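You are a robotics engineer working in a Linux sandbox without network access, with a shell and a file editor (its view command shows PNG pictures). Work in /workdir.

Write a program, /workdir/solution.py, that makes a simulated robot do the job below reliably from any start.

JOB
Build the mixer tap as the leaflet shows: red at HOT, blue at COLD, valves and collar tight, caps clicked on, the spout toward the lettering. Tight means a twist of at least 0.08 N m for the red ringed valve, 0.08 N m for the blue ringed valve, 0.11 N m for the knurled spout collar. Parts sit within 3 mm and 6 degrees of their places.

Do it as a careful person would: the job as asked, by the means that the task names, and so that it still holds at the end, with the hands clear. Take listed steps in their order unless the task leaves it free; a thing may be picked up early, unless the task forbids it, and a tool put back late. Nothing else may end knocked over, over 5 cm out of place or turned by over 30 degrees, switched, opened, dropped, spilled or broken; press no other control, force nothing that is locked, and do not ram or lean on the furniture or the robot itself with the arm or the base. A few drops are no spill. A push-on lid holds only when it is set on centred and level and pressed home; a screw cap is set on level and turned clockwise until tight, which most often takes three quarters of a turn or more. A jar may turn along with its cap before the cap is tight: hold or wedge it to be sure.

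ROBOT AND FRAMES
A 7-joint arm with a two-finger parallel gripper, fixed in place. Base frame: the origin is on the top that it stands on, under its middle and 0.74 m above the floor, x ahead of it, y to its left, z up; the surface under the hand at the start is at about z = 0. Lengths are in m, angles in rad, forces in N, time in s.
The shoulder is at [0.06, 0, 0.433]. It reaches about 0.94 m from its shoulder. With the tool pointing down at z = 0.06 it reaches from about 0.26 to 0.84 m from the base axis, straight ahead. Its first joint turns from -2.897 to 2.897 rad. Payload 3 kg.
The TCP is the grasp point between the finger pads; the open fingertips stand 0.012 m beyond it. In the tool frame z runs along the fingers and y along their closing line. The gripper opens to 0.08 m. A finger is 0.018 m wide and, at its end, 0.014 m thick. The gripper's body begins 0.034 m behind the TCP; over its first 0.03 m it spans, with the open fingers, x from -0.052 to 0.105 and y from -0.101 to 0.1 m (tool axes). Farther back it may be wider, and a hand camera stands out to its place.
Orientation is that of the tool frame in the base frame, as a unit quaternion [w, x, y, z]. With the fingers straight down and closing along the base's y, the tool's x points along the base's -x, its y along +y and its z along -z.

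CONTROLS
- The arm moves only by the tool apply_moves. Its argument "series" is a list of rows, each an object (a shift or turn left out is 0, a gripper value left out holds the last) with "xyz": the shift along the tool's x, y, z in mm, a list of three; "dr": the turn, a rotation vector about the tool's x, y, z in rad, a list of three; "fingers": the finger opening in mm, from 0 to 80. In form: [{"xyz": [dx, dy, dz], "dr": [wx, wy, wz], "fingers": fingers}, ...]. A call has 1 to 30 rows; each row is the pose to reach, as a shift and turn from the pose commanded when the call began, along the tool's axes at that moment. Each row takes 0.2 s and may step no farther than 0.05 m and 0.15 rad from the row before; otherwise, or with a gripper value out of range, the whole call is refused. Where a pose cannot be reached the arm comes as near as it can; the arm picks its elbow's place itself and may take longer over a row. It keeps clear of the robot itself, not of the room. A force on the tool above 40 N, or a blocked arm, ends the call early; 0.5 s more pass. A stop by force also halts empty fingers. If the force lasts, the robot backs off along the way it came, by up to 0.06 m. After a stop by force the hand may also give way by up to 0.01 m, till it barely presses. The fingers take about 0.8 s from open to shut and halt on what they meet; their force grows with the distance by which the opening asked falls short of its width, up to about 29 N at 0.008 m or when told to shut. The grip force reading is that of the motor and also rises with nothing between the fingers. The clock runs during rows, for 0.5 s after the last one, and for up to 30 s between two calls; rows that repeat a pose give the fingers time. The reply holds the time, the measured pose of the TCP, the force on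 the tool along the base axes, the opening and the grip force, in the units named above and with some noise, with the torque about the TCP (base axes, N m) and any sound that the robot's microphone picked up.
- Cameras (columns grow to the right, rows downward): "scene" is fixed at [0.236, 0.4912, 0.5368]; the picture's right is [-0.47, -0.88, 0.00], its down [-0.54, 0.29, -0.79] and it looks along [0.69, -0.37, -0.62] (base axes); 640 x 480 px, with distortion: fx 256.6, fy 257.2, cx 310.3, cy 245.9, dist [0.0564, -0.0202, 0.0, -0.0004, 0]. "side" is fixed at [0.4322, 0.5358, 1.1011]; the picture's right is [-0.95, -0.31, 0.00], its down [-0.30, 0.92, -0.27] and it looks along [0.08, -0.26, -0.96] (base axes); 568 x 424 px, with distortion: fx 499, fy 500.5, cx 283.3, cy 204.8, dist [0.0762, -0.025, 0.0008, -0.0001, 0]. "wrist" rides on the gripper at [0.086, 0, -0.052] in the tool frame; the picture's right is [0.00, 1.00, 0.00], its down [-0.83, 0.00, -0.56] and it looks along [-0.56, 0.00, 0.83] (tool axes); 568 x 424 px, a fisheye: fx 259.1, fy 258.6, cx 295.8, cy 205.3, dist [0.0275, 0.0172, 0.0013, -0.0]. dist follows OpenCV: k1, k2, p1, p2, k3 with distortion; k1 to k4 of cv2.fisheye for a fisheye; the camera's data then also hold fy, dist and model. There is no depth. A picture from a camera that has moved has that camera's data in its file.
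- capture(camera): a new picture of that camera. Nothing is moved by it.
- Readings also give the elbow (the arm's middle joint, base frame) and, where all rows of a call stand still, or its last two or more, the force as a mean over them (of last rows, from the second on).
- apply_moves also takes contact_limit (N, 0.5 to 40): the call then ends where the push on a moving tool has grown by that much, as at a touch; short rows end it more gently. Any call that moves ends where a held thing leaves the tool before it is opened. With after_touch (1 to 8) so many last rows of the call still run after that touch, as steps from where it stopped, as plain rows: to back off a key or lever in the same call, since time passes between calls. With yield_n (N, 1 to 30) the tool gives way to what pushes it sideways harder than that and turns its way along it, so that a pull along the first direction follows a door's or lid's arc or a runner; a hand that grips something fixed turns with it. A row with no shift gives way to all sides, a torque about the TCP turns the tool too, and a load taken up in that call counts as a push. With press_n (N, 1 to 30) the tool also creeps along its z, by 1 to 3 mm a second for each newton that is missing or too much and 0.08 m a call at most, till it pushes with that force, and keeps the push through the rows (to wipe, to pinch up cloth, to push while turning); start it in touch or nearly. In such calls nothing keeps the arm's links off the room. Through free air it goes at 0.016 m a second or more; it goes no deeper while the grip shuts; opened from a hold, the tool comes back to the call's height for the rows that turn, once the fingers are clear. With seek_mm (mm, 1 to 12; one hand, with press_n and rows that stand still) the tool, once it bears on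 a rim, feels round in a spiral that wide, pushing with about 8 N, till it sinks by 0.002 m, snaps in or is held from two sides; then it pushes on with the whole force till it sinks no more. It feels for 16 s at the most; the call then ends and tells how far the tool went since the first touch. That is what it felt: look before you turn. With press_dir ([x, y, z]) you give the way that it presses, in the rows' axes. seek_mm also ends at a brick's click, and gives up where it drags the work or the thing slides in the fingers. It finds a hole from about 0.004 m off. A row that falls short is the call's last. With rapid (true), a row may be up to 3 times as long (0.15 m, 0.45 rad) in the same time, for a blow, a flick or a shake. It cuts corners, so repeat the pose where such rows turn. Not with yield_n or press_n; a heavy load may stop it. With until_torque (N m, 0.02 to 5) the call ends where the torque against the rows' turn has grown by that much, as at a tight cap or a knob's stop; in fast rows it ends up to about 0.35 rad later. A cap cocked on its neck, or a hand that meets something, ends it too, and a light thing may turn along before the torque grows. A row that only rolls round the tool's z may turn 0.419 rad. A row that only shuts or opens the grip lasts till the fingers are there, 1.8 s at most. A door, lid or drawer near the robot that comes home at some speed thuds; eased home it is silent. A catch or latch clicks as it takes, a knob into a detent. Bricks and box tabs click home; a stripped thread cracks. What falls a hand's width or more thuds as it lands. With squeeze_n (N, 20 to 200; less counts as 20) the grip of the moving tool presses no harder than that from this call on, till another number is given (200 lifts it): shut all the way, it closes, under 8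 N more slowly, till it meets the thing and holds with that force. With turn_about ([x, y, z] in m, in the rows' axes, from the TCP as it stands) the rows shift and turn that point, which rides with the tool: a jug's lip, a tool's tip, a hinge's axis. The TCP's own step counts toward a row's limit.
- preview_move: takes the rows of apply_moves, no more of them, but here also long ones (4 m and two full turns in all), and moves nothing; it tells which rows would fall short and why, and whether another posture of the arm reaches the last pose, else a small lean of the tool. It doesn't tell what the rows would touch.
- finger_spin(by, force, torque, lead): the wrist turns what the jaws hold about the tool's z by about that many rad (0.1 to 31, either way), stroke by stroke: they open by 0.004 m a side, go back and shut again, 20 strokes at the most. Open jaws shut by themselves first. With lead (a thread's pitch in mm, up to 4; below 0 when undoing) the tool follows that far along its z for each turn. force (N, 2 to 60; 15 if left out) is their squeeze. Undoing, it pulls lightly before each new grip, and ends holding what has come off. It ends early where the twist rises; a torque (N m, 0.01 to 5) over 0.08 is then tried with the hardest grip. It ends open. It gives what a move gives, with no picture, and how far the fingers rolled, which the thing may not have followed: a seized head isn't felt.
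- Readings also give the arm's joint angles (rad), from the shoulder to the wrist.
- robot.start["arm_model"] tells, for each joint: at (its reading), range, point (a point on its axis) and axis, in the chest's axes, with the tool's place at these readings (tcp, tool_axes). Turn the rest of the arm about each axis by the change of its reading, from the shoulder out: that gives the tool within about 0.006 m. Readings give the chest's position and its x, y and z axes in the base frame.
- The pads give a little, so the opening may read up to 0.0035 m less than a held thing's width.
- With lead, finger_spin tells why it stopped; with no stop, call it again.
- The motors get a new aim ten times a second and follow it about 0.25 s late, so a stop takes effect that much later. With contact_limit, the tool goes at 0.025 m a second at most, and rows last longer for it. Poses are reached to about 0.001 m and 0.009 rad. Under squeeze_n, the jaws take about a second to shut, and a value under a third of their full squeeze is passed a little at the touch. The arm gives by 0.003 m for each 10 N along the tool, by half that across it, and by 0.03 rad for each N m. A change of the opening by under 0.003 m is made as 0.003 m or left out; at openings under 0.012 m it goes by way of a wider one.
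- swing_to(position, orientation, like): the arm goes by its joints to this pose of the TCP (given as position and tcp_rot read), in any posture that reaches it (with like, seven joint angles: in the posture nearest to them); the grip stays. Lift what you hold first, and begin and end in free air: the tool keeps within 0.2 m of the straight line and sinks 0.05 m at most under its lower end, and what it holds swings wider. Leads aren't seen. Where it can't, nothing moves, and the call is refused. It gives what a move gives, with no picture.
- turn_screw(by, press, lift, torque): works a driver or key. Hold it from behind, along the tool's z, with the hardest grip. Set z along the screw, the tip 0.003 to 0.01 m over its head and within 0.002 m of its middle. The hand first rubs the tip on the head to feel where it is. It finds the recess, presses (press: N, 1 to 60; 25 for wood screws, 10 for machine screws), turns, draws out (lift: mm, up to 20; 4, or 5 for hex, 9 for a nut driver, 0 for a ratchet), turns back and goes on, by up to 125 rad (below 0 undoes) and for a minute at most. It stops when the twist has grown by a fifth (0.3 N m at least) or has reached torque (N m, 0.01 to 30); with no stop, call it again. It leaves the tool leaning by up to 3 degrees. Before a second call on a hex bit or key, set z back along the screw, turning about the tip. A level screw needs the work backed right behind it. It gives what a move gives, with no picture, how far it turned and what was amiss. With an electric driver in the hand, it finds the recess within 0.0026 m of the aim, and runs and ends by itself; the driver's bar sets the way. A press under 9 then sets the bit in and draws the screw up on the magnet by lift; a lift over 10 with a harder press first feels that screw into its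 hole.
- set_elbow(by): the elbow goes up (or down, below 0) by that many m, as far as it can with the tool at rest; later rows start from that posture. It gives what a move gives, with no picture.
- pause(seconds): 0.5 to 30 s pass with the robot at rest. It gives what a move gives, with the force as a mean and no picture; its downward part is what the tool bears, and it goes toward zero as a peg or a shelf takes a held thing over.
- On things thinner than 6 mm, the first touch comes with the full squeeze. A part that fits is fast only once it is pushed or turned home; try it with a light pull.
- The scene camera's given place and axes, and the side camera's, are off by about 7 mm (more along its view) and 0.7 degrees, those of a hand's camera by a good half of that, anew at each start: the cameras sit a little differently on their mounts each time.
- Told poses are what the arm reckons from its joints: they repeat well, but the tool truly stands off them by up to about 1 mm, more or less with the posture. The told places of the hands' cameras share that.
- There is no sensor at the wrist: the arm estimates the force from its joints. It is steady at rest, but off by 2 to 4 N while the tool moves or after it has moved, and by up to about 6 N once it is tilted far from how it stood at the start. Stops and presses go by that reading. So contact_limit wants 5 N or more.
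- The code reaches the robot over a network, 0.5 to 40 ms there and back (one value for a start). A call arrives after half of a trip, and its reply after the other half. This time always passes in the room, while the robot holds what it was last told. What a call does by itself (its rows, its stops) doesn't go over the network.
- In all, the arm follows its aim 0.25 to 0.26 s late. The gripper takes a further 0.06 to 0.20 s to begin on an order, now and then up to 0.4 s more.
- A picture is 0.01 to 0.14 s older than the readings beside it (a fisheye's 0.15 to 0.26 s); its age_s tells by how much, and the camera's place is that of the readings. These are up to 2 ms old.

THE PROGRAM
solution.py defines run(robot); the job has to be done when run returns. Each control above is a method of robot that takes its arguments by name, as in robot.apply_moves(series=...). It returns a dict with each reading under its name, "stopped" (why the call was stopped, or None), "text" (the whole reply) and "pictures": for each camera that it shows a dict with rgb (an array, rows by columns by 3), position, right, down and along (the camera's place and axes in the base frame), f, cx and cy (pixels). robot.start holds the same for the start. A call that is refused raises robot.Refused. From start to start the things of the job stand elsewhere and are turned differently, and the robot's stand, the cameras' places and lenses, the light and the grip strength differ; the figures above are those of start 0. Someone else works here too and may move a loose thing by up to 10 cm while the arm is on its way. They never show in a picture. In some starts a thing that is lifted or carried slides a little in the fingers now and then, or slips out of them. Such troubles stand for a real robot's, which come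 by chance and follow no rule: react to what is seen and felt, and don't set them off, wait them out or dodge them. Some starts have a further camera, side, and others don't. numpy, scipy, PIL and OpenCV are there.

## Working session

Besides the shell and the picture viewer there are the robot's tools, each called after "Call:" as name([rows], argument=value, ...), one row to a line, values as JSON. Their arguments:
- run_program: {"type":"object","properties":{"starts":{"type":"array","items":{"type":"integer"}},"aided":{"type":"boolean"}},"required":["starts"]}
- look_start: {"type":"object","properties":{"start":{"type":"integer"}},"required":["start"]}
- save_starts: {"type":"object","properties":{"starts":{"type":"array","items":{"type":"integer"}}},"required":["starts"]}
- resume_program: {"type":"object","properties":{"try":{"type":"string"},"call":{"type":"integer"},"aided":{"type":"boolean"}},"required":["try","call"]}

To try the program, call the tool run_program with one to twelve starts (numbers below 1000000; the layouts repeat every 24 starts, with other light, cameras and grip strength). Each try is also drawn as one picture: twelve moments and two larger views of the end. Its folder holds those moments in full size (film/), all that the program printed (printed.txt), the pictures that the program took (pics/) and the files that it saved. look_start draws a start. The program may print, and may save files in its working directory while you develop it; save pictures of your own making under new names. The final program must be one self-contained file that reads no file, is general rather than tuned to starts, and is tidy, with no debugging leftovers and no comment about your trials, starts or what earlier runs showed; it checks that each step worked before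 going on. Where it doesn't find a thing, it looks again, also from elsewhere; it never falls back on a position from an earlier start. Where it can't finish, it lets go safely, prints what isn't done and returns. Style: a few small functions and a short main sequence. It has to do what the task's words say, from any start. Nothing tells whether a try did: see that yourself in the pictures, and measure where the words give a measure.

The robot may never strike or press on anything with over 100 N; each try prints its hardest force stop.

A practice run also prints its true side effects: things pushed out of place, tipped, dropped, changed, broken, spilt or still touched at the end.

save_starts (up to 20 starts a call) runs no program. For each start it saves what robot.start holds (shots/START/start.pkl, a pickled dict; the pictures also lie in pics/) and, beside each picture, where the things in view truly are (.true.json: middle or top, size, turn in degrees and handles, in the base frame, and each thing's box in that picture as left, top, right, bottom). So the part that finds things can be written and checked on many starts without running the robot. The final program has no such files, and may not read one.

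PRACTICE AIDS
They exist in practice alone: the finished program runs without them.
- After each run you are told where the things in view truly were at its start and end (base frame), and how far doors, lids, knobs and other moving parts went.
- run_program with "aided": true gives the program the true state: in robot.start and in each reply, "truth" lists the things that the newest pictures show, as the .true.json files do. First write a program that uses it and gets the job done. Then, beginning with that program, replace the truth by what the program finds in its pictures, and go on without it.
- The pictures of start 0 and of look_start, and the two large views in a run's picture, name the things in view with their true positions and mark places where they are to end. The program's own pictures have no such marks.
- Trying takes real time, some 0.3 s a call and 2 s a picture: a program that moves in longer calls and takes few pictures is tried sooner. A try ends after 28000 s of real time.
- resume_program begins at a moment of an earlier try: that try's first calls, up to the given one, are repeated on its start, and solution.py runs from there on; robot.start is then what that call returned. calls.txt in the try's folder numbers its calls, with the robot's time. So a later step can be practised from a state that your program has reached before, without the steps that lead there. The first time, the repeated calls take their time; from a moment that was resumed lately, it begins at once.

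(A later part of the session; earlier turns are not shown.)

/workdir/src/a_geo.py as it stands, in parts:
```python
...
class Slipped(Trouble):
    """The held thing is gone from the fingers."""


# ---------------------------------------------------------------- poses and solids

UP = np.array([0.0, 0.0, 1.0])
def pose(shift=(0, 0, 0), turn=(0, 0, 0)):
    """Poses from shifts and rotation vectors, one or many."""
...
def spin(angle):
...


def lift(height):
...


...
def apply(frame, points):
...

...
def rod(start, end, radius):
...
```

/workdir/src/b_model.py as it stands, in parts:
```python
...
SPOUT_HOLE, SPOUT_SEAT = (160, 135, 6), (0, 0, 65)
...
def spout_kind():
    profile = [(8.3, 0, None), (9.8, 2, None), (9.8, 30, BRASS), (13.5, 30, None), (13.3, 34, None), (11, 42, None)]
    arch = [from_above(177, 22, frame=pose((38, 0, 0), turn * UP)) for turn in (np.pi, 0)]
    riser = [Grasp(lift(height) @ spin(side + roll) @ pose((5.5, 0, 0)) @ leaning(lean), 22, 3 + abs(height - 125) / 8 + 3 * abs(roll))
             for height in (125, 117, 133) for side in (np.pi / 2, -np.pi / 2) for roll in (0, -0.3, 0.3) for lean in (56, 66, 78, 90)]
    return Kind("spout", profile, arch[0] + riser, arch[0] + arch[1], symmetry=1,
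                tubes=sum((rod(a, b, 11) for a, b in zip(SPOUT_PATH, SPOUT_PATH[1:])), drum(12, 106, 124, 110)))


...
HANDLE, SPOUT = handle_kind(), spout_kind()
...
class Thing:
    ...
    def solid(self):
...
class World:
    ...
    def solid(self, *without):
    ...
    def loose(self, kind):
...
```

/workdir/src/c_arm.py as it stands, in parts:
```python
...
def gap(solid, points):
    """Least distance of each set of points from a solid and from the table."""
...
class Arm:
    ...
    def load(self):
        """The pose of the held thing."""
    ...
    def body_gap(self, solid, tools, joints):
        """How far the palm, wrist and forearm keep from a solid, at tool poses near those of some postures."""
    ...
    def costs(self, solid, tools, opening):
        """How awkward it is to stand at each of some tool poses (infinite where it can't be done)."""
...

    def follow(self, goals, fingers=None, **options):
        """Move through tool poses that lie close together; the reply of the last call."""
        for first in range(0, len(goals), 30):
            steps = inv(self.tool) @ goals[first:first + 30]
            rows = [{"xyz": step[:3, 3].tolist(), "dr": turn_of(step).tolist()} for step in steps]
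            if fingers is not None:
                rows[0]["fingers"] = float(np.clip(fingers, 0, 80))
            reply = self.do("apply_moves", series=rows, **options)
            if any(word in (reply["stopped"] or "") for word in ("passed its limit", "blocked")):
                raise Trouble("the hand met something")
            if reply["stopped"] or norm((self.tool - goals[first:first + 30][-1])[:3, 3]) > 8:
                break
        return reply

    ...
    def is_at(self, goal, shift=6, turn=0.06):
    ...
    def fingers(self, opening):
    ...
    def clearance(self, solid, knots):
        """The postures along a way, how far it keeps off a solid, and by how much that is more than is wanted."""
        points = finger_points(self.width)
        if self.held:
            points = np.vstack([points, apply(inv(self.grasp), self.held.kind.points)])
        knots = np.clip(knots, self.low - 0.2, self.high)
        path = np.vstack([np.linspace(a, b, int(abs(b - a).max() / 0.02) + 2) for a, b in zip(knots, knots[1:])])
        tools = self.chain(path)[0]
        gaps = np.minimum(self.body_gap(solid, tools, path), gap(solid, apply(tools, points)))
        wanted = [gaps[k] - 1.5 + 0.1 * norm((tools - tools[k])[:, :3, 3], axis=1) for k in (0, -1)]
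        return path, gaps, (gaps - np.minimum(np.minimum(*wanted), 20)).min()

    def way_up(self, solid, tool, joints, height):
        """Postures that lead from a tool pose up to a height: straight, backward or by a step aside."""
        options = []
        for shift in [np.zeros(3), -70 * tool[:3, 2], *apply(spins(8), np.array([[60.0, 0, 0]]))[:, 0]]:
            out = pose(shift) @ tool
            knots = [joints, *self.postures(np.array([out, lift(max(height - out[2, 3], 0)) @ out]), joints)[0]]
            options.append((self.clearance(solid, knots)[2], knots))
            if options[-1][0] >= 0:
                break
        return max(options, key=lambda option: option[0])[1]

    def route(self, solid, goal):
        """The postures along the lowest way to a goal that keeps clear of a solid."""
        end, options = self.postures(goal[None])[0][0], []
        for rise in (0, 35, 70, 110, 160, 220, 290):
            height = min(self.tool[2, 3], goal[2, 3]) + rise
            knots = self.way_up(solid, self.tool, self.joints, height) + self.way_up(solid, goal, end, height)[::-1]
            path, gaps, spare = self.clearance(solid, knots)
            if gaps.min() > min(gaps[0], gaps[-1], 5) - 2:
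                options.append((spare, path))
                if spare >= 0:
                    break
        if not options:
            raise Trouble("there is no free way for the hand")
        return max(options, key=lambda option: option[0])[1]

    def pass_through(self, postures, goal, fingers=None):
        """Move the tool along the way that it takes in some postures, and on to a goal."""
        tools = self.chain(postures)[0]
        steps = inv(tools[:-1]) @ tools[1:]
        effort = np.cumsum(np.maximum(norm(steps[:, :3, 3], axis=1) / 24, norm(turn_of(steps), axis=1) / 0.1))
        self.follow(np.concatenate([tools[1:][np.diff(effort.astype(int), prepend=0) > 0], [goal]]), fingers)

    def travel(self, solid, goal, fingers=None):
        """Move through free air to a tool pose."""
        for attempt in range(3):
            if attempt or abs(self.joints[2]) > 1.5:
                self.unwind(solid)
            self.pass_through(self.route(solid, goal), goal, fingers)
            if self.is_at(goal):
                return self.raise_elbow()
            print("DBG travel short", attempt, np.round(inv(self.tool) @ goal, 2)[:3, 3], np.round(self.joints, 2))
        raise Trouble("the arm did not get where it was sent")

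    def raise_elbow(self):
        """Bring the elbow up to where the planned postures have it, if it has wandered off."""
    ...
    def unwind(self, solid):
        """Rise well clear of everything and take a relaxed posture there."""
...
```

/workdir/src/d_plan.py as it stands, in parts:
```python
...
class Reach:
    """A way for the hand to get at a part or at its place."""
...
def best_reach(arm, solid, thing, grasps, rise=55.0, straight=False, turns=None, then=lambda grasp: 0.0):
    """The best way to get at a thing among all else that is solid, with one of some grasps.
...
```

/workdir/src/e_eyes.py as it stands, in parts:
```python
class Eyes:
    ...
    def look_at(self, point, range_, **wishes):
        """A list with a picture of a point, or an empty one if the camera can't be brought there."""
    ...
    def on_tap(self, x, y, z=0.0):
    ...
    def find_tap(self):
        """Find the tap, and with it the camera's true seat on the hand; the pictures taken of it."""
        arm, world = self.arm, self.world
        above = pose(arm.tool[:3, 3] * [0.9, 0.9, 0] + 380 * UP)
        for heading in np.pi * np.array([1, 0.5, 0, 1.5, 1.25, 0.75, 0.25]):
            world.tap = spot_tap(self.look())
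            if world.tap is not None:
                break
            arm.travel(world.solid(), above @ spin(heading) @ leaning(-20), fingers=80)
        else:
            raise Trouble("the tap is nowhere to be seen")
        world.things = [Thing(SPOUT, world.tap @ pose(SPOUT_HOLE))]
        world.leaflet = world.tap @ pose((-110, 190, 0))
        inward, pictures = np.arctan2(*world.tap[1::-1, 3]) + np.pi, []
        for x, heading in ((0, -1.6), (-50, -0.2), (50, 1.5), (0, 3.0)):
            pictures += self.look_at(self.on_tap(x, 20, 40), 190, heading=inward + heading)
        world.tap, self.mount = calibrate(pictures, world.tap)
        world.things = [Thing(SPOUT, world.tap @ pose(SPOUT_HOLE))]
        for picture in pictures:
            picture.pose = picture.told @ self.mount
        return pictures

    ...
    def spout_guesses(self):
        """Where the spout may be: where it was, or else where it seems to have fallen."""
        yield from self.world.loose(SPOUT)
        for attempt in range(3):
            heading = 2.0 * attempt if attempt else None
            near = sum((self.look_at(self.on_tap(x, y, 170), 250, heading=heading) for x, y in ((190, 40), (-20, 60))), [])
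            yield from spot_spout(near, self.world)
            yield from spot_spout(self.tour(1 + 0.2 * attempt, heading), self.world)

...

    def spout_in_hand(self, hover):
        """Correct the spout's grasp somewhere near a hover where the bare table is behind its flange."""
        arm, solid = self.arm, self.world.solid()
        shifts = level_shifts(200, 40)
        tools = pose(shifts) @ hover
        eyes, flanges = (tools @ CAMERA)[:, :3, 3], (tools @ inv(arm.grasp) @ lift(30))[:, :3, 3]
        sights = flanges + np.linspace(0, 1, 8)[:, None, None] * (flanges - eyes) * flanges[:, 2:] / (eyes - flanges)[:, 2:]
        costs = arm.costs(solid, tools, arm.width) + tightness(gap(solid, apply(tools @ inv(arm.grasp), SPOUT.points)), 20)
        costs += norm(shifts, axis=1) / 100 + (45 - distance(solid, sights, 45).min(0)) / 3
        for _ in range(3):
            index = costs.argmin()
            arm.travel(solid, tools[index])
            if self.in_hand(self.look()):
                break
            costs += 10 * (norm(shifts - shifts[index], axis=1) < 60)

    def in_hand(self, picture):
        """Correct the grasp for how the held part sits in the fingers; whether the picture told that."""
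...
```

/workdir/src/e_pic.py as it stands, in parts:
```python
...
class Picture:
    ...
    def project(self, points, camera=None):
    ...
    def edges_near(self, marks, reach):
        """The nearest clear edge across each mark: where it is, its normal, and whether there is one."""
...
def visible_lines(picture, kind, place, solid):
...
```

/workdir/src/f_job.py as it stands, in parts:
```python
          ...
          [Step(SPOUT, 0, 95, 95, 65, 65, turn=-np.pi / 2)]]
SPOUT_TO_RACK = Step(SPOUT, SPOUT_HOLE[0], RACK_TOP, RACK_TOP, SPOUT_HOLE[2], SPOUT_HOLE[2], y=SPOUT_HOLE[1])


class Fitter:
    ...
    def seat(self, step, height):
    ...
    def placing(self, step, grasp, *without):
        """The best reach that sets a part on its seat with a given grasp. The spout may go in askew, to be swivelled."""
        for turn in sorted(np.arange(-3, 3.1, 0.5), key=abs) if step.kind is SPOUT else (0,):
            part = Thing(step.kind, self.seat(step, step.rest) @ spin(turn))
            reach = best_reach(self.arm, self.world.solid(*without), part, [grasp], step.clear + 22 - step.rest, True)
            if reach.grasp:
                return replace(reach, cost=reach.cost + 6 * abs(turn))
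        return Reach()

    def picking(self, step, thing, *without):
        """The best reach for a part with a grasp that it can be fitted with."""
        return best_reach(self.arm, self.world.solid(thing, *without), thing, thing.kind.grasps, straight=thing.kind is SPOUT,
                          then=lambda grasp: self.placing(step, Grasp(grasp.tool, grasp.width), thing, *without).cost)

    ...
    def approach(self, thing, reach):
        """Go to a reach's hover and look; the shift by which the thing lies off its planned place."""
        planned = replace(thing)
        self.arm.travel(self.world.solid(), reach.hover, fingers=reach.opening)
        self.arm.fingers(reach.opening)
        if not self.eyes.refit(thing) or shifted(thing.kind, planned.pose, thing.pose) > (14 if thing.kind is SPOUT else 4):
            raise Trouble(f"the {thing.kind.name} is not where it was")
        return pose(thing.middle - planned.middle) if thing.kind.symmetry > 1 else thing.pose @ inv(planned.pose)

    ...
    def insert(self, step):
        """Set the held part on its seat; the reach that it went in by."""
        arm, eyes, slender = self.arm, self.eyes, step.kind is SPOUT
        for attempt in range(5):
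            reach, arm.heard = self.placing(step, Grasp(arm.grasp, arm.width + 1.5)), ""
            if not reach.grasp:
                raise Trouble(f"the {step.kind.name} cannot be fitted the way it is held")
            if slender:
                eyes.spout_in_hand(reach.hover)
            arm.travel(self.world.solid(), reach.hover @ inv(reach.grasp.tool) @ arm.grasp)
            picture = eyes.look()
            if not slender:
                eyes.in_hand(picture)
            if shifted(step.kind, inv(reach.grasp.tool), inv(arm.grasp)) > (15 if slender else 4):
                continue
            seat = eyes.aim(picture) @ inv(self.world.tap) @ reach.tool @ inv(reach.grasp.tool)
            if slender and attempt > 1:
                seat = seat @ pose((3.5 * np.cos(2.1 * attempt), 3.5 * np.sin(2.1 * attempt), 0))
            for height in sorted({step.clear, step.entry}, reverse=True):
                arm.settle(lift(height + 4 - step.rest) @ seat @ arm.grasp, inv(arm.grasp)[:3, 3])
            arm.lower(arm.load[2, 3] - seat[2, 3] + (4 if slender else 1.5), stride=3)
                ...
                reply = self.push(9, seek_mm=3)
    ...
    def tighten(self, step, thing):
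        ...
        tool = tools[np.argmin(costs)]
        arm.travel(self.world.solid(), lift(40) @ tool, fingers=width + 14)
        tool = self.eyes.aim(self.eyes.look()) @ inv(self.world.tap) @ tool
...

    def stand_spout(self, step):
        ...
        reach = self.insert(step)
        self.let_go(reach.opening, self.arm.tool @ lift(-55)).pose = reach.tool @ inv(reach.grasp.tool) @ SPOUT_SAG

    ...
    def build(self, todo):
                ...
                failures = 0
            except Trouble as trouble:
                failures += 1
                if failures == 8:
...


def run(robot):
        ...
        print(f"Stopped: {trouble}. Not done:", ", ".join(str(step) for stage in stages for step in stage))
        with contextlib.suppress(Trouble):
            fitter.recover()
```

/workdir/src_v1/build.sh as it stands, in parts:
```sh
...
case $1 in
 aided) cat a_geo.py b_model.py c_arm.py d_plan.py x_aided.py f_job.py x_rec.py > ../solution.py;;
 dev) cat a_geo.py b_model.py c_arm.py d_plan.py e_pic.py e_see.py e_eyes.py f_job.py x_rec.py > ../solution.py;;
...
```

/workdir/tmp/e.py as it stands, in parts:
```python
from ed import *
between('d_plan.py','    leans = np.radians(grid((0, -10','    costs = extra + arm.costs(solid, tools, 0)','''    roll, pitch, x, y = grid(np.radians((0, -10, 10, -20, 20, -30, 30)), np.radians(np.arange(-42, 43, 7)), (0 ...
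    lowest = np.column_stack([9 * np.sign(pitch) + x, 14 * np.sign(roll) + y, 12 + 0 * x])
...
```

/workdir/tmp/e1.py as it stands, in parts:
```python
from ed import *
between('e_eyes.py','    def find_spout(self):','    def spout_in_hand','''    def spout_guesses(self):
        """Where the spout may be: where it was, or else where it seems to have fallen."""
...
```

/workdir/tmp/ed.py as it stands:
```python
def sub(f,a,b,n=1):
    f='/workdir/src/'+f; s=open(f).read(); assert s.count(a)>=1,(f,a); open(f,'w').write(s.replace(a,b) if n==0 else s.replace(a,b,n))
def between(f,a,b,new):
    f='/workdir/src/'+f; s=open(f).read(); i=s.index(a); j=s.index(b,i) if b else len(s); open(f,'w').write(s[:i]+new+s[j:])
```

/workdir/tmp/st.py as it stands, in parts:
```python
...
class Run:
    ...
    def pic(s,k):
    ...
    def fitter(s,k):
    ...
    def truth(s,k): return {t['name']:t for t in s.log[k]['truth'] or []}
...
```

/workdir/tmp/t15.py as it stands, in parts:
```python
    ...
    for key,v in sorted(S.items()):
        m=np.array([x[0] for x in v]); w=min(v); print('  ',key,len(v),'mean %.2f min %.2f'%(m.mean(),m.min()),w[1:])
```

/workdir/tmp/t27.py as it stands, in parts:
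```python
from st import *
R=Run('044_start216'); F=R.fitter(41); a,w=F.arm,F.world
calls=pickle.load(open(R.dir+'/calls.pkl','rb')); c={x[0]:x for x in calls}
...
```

```bash
cd /workdir/tmp; cat > e2.py <<'E'
from ed import *
sub('c_arm.py','''    def follow(self, goals, fingers=None, **options):''','''    def follow(self, goals, **options):''')
sub('c_arm.py','''            if fingers is not None:
                rows[0]["fingers"] = float(np.clip(fingers, 0, 80))
''','')
between('c_arm.py','''        gaps = np.minimum(self.body_gap(solid, tools, path)''','''    def way_up''','''        gaps = np.column_stack([self.body_gap(solid, tools, path), gap(solid, apply(tools, points))])
        wanted = 20
        for end in (0, -1):
            away = norm((tools - tools[end])[:, :3, 3], axis=1, keepdims=True)
            wanted = np.minimum(wanted, gaps[end] - 1.5 + 0.1 * away + np.clip(-gaps[end], 0, away / 2))
        return path, gaps, (gaps - wanted).min()

''')
sub('c_arm.py','how far it keeps off a solid, and by how much that is more than is wanted','how far body and fingers keep off a solid, and how much of that is to spare')
sub('c_arm.py','''            if gaps.min() > min(gaps[0], gaps[-1], 5) - 2:''','''            if (gaps > gaps[[0, -1]].min(0, initial=5) - 2).all():''')
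sub('c_arm.py','def pass_through(self, postures, goal, fingers=None):','def pass_through(self, postures, goal):')
sub('c_arm.py','''[goal]]), fingers)''','''[goal]]))''')
between('c_arm.py','    def travel(','            print("DBG travel short','''    def travel(self, solid, goal, opening=None):
        """Move through free air to a tool pose; the fingers narrow to an opening before that, or widen to it after."""
        if opening is not None and opening < self.width - 1:
            self.fingers(opening)
        for attempt in range(3):
            if attempt or abs(self.joints[2]) > 1.5:
                self.unwind(solid)
            self.pass_through(self.route(solid, goal), goal)
            if self.is_at(goal):
                if opening is not None and abs(opening - self.width) > 1:
                    self.fingers(opening)
                return self.raise_elbow()
''')
for f in ('d_plan.py','e_eyes.py'): sub(f,'fingers=80','opening=80',0)
sub('f_job.py','''reach.hover, fingers=reach.opening)
        self.arm.fingers(reach.opening)
''','''reach.hover, reach.opening)
''')
sub('f_job.py','fingers=width + 14','opening=width + 14')
between('f_job.py','''        for turn in sorted(np.arange(-3, 3.1, 0.5)''','    def picking','''        solid, is_spout = self.world.solid(*without), step.kind is SPOUT
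        for turn in sorted(np.arange(-3, 3.1, 0.5), key=abs) if is_spout else (0,):
            part = Thing(step.kind, self.seat(step, step.rest) @ spin(turn))
            reach = best_reach(self.arm, solid, part, [grasp], step.clear + 22 - step.rest, True)
            if reach.grasp and (not is_spout or self.arm.costs(solid, (reach.tool @ BACK_OFF)[None], reach.opening)[0] < np.inf):
                return replace(reach, cost=reach.cost + 6 * abs(turn))
        return Reach()

''')
sub('f_job.py','self.arm.tool @ lift(-55)','self.arm.tool @ BACK_OFF')
sub('f_job.py','''y=SPOUT_HOLE[1])
''','''y=SPOUT_HOLE[1])
BACK_OFF = lift(-34)              # takes the fingers off the spout
''')
E
python3 e2.py; grep -n "" ../runs/044_start218/log.txt | tail -75 | cut -c1-150 | head -62
```

```text
30:[19]DBG found collar 0.72 [357.  -8.  16.] 0
31:DBG plan 0.3 inf
32:[20]DBG refit collar 0.78 [-0.1  0.   0. ]
33:DBG grip collar 41.3 42 cost 0.3 tilt 10 [-0.   0.7  0.   2.7  0.2 -0.1 -0.2]
34:[21]DBG hand 0.62 [ 0.4  0.7 -0.5] [ 0.  -0.1  0. ]
35:[22]DBG hand 0.64 [ 0.2  0.1 -0. ] [-0.2  0.1 -0. ]
36:DBG aim [-0.1  0.   0.1]
37:DBG foot [-0.6 -0.1  0.9] tilt 10 [ 0.3  0.7 -0.1  1.9  0.1  0.7 -0. ]
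38:[23]DBG hand 0.64 [ 0.2 -0.2 -0. ] [-0.2  0.1 -0. ]
39:[24]DBG aim [-0.  -0.1  0.3]
40:DBG spin 0.2 17.977 7 None 69.5 [ 0.7  0.7 -0.4  2.   0.6  0.5  1.9]
41:DBG spin 0.2 0.82 2 the twist at the wrist rose to the torque asked for 69.1 [ 0.2  0.7  0.   2.  -0.1  0.4 -0. ]
42:[25]DBG aim [-0.2 -0.1  0.2]
43:DBG height 0.0 0.64
44:[26]DBG spout 0.54 [565. -78. 137.] [-2.  -2.  -2.2]
45:[27]DBG refit spout 0.56 [-2.2 -1.7 -2.6]
46:DBG grip spout 20.8 22 cost 1.1 tilt 20 [-0.   0.3 -0.1  2.4  1.   0.4  1.3]
47:DBG == spout 288.9
48:[28][29]DBG spouts [np.float64(0.36), np.float64(0.38), np.float64(0.51), np.float64(0.53), np.float64(0.47)]
49:[30]DBG spout 0.64 [476. 413.  12.] [ 2.2 -0.5  0. ]
50:[31]DBG spout 0.62 [476. 414.  12.] [ 1.9 -0.3  0. ]
51:DBG swivel -3.8 [ 240.9 -214.2  -51. ] [-91.  -3.   3.]
52:DBG elbow 107 37
53:[32]DBG refit spout 0.63 [-0.9 -1.3  0. ]
54:DBG grip spout 20.6 22 cost 12.9 tilt 13 [ 0.6  0.9  0.1  2.  -0.5  0.  -2.9]
55:[33]DBG hand 0.64 [-1.   0.4  6. ] [ 0.7 -2.   0.6]
56:[34]DBG aim [0. 0. 0.]
57:DBG foot [ 0.5  0.6 29.2] tilt 76 [-0.2  1.1  0.3  1.2  0.5  1.9 -2.4]
58:[35]DBG hand 0.63 [ 0.5  0.4 -0.3] [0.5 0.6 0.3]
59:[36]DBG aim [0. 0. 0.]
60:DBG foot [-0.2  0.1 28.8] tilt 76 [-0.2  1.1  0.4  1.2  0.5  1.9 -2.4]
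61:[37]DBG hand 0.64 [ 0.  -0.   0.6] [ 0.4 -0.1 -0. ]
62:[38]DBG aim [0. 0. 0.]
63:DBG foot [ 0.3  0.1 29. ] tilt 76 [-0.2  1.1  0.4  1.2  0.5  1.9 -2.4]
64:[39]DBG hand 0.64 [0.2 0.2 0.1] [0.1 0.  0.1]
65:[40]DBG aim [0. 0. 0.]
66:DBG foot [-0.2  0.3 30.5] tilt 76 [-0.2  1.1  0.4  1.2  0.5  1.9 -2.4]
67:[41]DBG hand 0.61 [ 2.2 -0.4  0.8] [ 0.   0.8 -0.2]
68:[42]DBG aim [0. 0. 0.]
69:DBG foot [-0.5  0.3 28.2] tilt 77 [-0.2  1.1  0.4  1.2  0.5  1.9 -2.4]
70:Trying again: the spout does not go on
71:[43]DBG hand 0.61 [-0.   0.3  0.2] [-0.3  0.3 -0.5]
72:[44]DBG aim [0. 0. 0.]
73:DBG foot [-1.  -0.6 29.5] tilt 77 [ 0.   0.6  0.2  2.4 -2.2  1.3 -3.4]
74:[45]DBG hand 0.59 [ 0.2 -0.   1.6] [ 0.3  1.  -0.2]
75:[46]DBG aim [0. 0. 0.]
76:DBG foot [-0.2  0.8 29. ] tilt 78 [ 0.   0.6  0.2  2.4 -2.2  1.3 -3.3]
77:[47]DBG hand 0.59 [-0.2  0.1 -1.1] [0.1 0.6 0.1]
78:[48]DBG aim [0. 0. 0.]
79:DBG foot [-0.1 -0.1 29.5] tilt 79 [ 0.1  0.6  0.1  2.4 -2.2  1.3 -3.3]
80:DBG event apply_moves call 260 441.6 None stopped in row 8: the held thing left the tool; the commanded pose is now the measured one [467. -76. 205
81:Trying again: the spout slipped out of the fingers
82:DBG == spout 444.7
83:[49][50]DBG spouts [np.float64(0.38), np.float64(0.38), np.float64(0.18)]
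84:[51][52][53][54][55][56]DBG spouts [np.float64(0.39), np.float64(0.21), np.float64(0.57), np.float64(0.54), np.float64(0.51)]
85:[57]DBG spout 0.6 [ 541. -159.   12.] [ 4.4 -2.1  0. ]
86:[58]DBG spout 0.61 [ 539. -160.   12.] [ 2.6 -2.3  0. ]
87:DBG swivel -132.6 [-46.1 340.8 -51. ] [ -44.  -100.2   98.5]
88:[59]DBG refit spout 0.56 [-0.7  1.8  0. ]
89:DBG grip spout 20.6 22 cost 12.7 tilt 13 [ 0.   0.8 -0.2  2.1  0.3  0.5 -0.4]
90:[60]DBG hand 0.62 [ 0.1 -0.3  2.7] [ 0.6 -0.7  0.2]
91:[61]DBG aim [0. 0. 0.]
```

```bash
cd /workdir/tmp; cat v1.py; python3 v1.py 044_start218 33 34 38 61; python3 - <<'E'
from st import *
R=Run('044_start218')
for k in (32,33,34,36,38,40,60,61):
    t=R.truth(k).get('swan neck spout'); F=R.fitter(k)
    if t: 
        P=apply(F.arm.load,SPOUT.points) if F.arm.held else F.world.loose(SPOUT)[0].points
        print(k,{a:t[a] for a in ('centre','tilt','yaw','foot_top_z')},'| model z',np.round([P[:,2].min(),P[:,2].max()],1), 'tilt',np.round(np.degrees(np.arccos(F.arm.load[2,2])),1))
E
```

```text
from st import *
R=Run(sys.argv[1]); ims=[]
for k in map(int,sys.argv[2:]):
    F=R.fitter(k); p=R.pic(k); im=p.lens['rgb'].copy()
    for t in F.world.things+([F.arm.held] if F.arm.held else []):
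        if t.kind is SPOUT or 1:
            m=apply(t.pose,visible_lines(p,t.kind,t.pose,[]))
            if len(m):
              for u,v in p.project(m[:,0])[::2]: cv2.circle(im,(int(u*8),int(v*8)),4,(0,255,255),-1,cv2.LINE_AA,3)
    cv2.putText(im,str(k),(3,14),0,.5,(255,255,0),1); ims.append(im)
vis.save('a',vis.tile(ims,2))
32 {'centre': [0.486, 0.448, 0.012], 'tilt': 91, 'yaw': 55.0, 'foot_top_z': [-0.003, 0.028]} | model z [-0.3 26.8] tilt 5.4
33 {'centre': [0.651, 0.205, 0.218], 'tilt': 0, 'yaw': 139.0, 'foot_top_z': [0.116, 0.319]} | model z [116.4 318.7] tilt 0.4
34 {'centre': [0.652, 0.203, 0.218], 'tilt': 2, 'yaw': 140.0, 'foot_top_z': [0.117, 0.32]} | model z [116.9 318.7] tilt 0.3
36 {'centre': [0.652, 0.203, 0.219], 'tilt': 2, 'yaw': 140.0, 'foot_top_z': [0.118, 0.321]} | model z [117.2 319.4] tilt 0.2
38 {'centre': [0.653, 0.203, 0.219], 'tilt': 2, 'yaw': 140.0, 'foot_top_z': [0.118, 0.321]} | model z [117.2 319.1] tilt 0.1
40 {'centre': [0.653, 0.203, 0.219], 'tilt': 2, 'yaw': 141.0, 'foot_top_z': [0.118, 0.321]} | model z [116.9 318.9] tilt 0.1
60 {'centre': [0.65, 0.204, 0.217], 'tilt': 0, 'yaw': 139.0, 'foot_top_z': [0.116, 0.318]} | model z [116.8 319. ] tilt 0.2
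61 {'centre': [0.652, 0.204, 0.218], 'tilt': 1, 'yaw': 140.0, 'foot_top_z': [0.117, 0.319]} | model z [116.8 319.1] tilt 0.3
```

View /workdir/tmp/a.png

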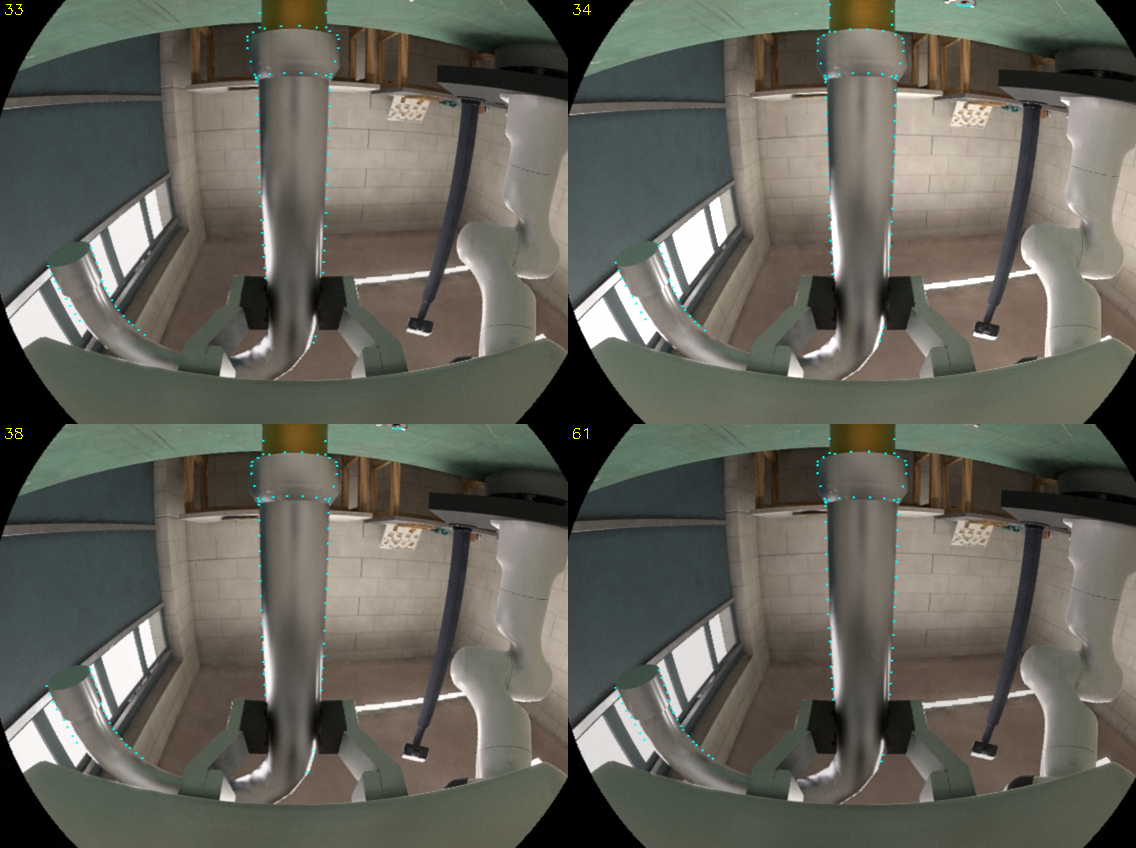

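```bash
cd /workdir/tmp; cat > t28.py <<'E'
from st import *
cases=[('044_start218',33),('044_start218',60),('044_start216',40)]
R=Run('044_start217'); cases+=[('044_start217',k) for k,l in enumerate(R.log) if 'spout_in_hand' in l['tag']][:1]
for name,k in cases:
    R=Run(name); F=R.fitter(k); p=R.pic(k); a=F.arm; place=a.load
    print(name,k,R.truth(k)['swan neck spout']['tilt'])
    m=visible_lines(p,SPOUT,place,[])
    found,nrm,clear=p.edges_near(apply(place,m),5)
    px=p.project(apply(place,m[:,0])); off=((found-px)*nrm).sum(1); d=norm(apply(place,m[:,0])-p.eye,axis=1)/p.lens['f']
    along=abs((m[:,1]-m[:,0])[:,2])>0.05
    for z0,z1 in ((0,30),(30,34),(34,42),(42,60),(60,80),(80,100),(100,120)):
        s=along&clear&(m[:,0,2]>z0)&(m[:,0,2]<=z1)&(abs(m[:,0,0])<15)
        sides=[]
        for sg in (-1,1):
            q=s&(m[:,0,0]*sg>0)
            if q.any():
                out=np.sign(((px[q]-p.project(apply(place,m[q,0]*[0,0,1])))*nrm[q]).sum(1))
                sides.append(np.median(off[q]*out*d[q]))
        print('   z',z0,z1,np.round(sides,2),'mean %.2f'%np.mean(sides) if len(sides)==2 else '')
E
python3 t28.py
```

```text
044_start218 33 0
   z 0 30 [ 0.24 -0.69] mean -0.23
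   z 30 34 [-0.62 -0.64] mean -0.63
   z 34 42 [1.11 0.45] mean 0.78
   z 42 60 [-0.42 -0.89] mean -0.66
   z 60 80 [-0.61 -0.68] mean -0.65
   z 80 100 [-0.78 -0.55] mean -0.66
   z 100 120 [-0.69 -0.28] mean -0.48
044_start218 60 0
   z 0 30 [-0.43  0.11] mean -0.16
   z 30 34 [-0.89  0.11] mean -0.39
   z 34 42 [0.5  0.85] mean 0.67
   z 42 60 [-0.84 -0.42] mean -0.63
   z 60 80 [-0.92 -0.3 ] mean -0.61
   z 80 100 [-0.93 -0.26] mean -0.60
   z 100 120 [-0.84 -0.23] mean -0.54
044_start216 40 0
   z 0 30 [0.07 0.4 ] mean 0.24
   z 30 34 [-0.25  0.68] mean 0.21
   z 34 42 [0.24 0.67] mean 0.46
   z 42 60 [-0.98 -0.14] mean -0.56
   z 60 80 [-0.9  -0.11] mean -0.51
   z 80 100 [-1.17 -0.2 ] mean -0.68
   z 100 120 [-1.17 -0.33] mean -0.75
044_start217 31 0
   z 0 30 [] 
   z 30 34 [1.19 0.56] mean 0.87
   z 34 42 [-0.5] 
   z 42 60 [0.23] 
   z 60 80 [ 0.13 -1.3 ] mean -0.59
   z 80 100 [-0.73 -1.37] mean -1.05
   z 100 120 [-0.08 -1.41] mean -0.75
```

```bash
cd /workdir/tmp; cat t21.py | head -40; python3 t21.py 2>&1 | tail -8; cat > e3.py <<'E'
from ed import *
sub('b_model.py','(13.5, 30, None), (13.3, 34, None), (11, 42, None)]','(13.3, 30, None), (13.3, 35, None), (12.2, 41, None), (10.5, 42, None)]')
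sub('b_model.py','rod(a, b, 11)','rod(a, b, 10.5)')
sub('f_job.py','''        for attempt in range(5):
            reach, arm.heard''','''        for attempt in range(12 if slender else 5):
            reach, arm.heard''')
sub('f_job.py','''            if slender and attempt > 1:
                seat = seat @ pose((3.5 * np.cos(2.1 * attempt), 3.5 * np.sin(2.1 * attempt), 0))
''','''            if slender:
                seat = pose(2.6 * max(attempt - 1, 0) ** 0.5 * spin(2.4 * attempt)[:3, 0]) @ seat
''')
E
python3 e3.py; python3 t21.py 2>&1 | tail -8; cat > t29.py <<'E'
from st import *
for name,k in [('044_start218',33),('044_start218',60),('044_start216',40),('044_start217',31)]:
    R=Run(name); F=R.fitter(k); F.eyes.in_hand(R.pic(k))
E
python3 t29.py; grep -A3 '\[31\]' ../runs/044_start217/log.txt | cut -c1-140
```

```text
from st import *
def spot_flange(picture, tool, grasp):
    grasp=lift(-2)@grasp
    rim, tone = apply(spins(48), np.array([[1.0, 0, 0]]))[:, 0], np.log(picture.tone + 15)
    place = tool @ inv(grasp)
    rim = rim[picture.shows(apply(place, 14 * rim + 31 * UP), moved(place, SPOUT.solid))]
    turns = grid(np.arange(-0.03, 0.0301, 0.002), np.arange(-0.15, 0.15, 0.002), [0])
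    places = tool @ pose(turn=turns) @ inv(grasp)
    bands = np.array([sample(tone, picture.project(apply(places, radius * rim + 31 * UP))) for radius in (12.5, 14.5, 16.5, 18.5)])
    steps = np.minimum(norm(bands - bands[1], axis=-1), 0.3).mean(-1)
    scores = steps[0] - steps[2] - steps[3] / 2 - 0.1 * abs(turns[:, 1])
    place = places[scores.argmax()]
    if len(sys.argv)<4: place = refine([picture], lambda view, at: (lambda m:m[m[:,0,2]<43])(visible_lines(view,SPOUT,at,[])), place, tool, [0, 0, 0, 0.01, 0.01, 0], (1.5, 1.5))
    return inv(place) @ tool, scores.max()
ims=[]
for spec in open('/workdir/tmp/spout_specs.txt').read().split()[int(sys.argv[1]):int(sys.argv[2])]:
    run,k=spec.split(':'); k=int(k); R=Run(run); p=R.pic(k); st=R.log[k]['state']
    t=time.time(); g,sc=spot_flange(p,st['tool'],st['grasp']); pl=st['tool']@inv(g)
    tr=R.truth(k).get('swan neck spout')
    print(spec,round(sc,2),np.round((inv(g)-inv(lift(-2)@R.log[k+1]['state']['grasp']))[:3,3],1),round(time.time()-t,2))
    c=apply(pl,np.array([[0,0,45.]]))[0]
    im=p.lens['rgb']; u,v=np.round(p.project(c)).astype(int); S=5
    cr=cv2.resize(im[v-24:v+16,u-20:u+20],None,fx=S,fy=S,interpolation=cv2.INTER_CUBIC)
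    for a,b in p.project(apply(pl,visible_lines(p,SPOUT,pl,[]))[:,0])[::2]: cv2.circle(cr,(int(((a-u+20.5)*S-.5)*8),int(((b-v+24.5)*S-.5)*8)),7,(0,255,255),-1,cv2.LINE_AA,3)
    cv2.putText(cr,spec[-6:]+f' {sc:.2f}',(3,190),0,.45,(255,255,0),1); ims.append(cr)
vis.save('a',vis.tile(ims,7))
Traceback (most recent call last):
  File "/workdir/tmp/t21.py", line 16, in <module>
    for spec in open('/workdir/tmp/spout_specs.txt').read().split()[int(sys.argv[1]):int(sys.argv[2])]:
                                                                        ~~~~~~~~^^^
IndexError: list index out of range
Traceback (most recent call last):
  File "/workdir/tmp/t21.py", line 16, in <module>
    for spec in open('/workdir/tmp/spout_specs.txt').read().split()[int(sys.argv[1]):int(sys.argv[2])]:
                                                                        ~~~~~~~~^^^
IndexError: list index out of range
DBG hand 0.63 [-0.8  0.5  0.4] [0.1 0.1 0.5]
DBG hand 0.63 [ 0.2 -0.2  0.4] [0.1 0.1 0.1]
DBG hand 0.63 [-0.1 -0.3 -0.9] [0.2 0.4 0. ]
DBG hand 0.57 [-0.9  1.3 -0.5] [0.3 0.7 0.3]
[31]DBG hand 0.54 [-0.1  0.5 -0. ] [-0.   0.2  0.3]
[32]DBG aim [ 0. -0.  0.]
DBG foot [-0.1  1.1  0. ] tilt 91 [ 1.4  0.6 -0.3  2.7 -2.3  1.5 -3. ]
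[33]DBG spout 0.36 [415. 248. 196.] [-9.7 -0.2  0.8]
```

```bash
cd /workdir/tmp; cat > e4.py <<'E'
from ed import *
sub('a_geo.py','''    """The held thing is gone from the fingers."""
''','''    """The held thing is gone from the fingers."""


SETBACKS = Trouble, ValueError, cv2.error         # the last two come of pictures that show too little to reckon with
''')
sub('f_job.py','''            except Trouble as trouble:
                failures''','''            except SETBACKS as trouble:
                print("DBG fault", __import__("traceback").format_exc()) if not isinstance(trouble, Trouble) else 0
                failures''')
sub('f_job.py','''    except Trouble as trouble:
        print(f"Stopped''','''    except SETBACKS as trouble:
        print(f"Stopped''')
sub('f_job.py','contextlib.suppress(Trouble)','contextlib.suppress(*SETBACKS)')
sub('e_eyes.py','''            near = sum((self.look_at(self.on_tap(x, y, 170), 250, heading=heading) for x, y in ((190, 40), (-20, 60))), [])
''','''            near = sum((self.look_at(self.on_tap(x, 50, 170), 250, heading=heading) for x in (190, -20)), [])
''')
E
python3 e4.py; cd ..; src/build.sh dev; cp -r src src_bak_045; cat tmp/dig.py | head -40
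```

```text
1817 ../solution.py
import sys,re,glob,numpy as np
def nums(s): return np.array([float(x) for x in re.findall(r'-?\d+\.?\d*',s)])
for pat in sys.argv[1:]:
  for d in sorted(glob.glob(f'/workdir/runs/{pat}*')):
    out=[]; cur='';k=''; shown=None
    for l in open(d+'/log.txt').read().splitlines():
        m=re.match(r'((\[\d+\])*)(.*)',l); k=m.group(2) or k; l=m.group(3).replace('DBG ','')
        if l.startswith('=='): cur=l[3:].rsplit('.',1)[0]; continue
        w=l.split(' ')[0]; n=nums(re.sub(r'\(.*','',l)); show=True
        if w=='hand': show=n[0]<.35 or np.linalg.norm(n[1:4])>7 or np.linalg.norm(n[4:7])>8
        elif w=='foot': show=n[2]>2.5; l=f'miss {n[0]},{n[1]},{n[2]} t{n[3]:.0f}'
        elif w=='aim': show=np.linalg.norm(n)>3
        elif w=='height': show=abs(n[0])>1.7 or n[1]<.4
        elif w=='refit': show=n[0]<.33; l=f'refit {n[0]}'
        elif w=='found': show=n[0]<.4
        elif w=='plan': show=not len(n) or n.min()>9
        elif w=='grip': show=not -6<n[0]-n[1]<2.5; l=l.split('cost')[0]
        elif w=='spin': show='None' not in l and 'torque asked' not in l
        elif w=='heard': show='snap' not in l
        elif w in('new','gone'): show=False
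        elif w=='swivel': show=abs(n[0])>2.3
        elif w=='seek': l=l[:28]
        elif w=='end':
            T=eval(l[4:]); l='end '+str([t for t in T if t[1]>2 or t[0]=='spout'])
        if show:
            if shown!=cur: out.append('\n >'+cur+':'); shown=cur
            out.append(k+re.sub(r'\s+',' ',l).replace('apply_moves ','').replace('Trying again: the','!')[:130]+';')
    print('##',d.split('/')[-1],' '.join(out))
```

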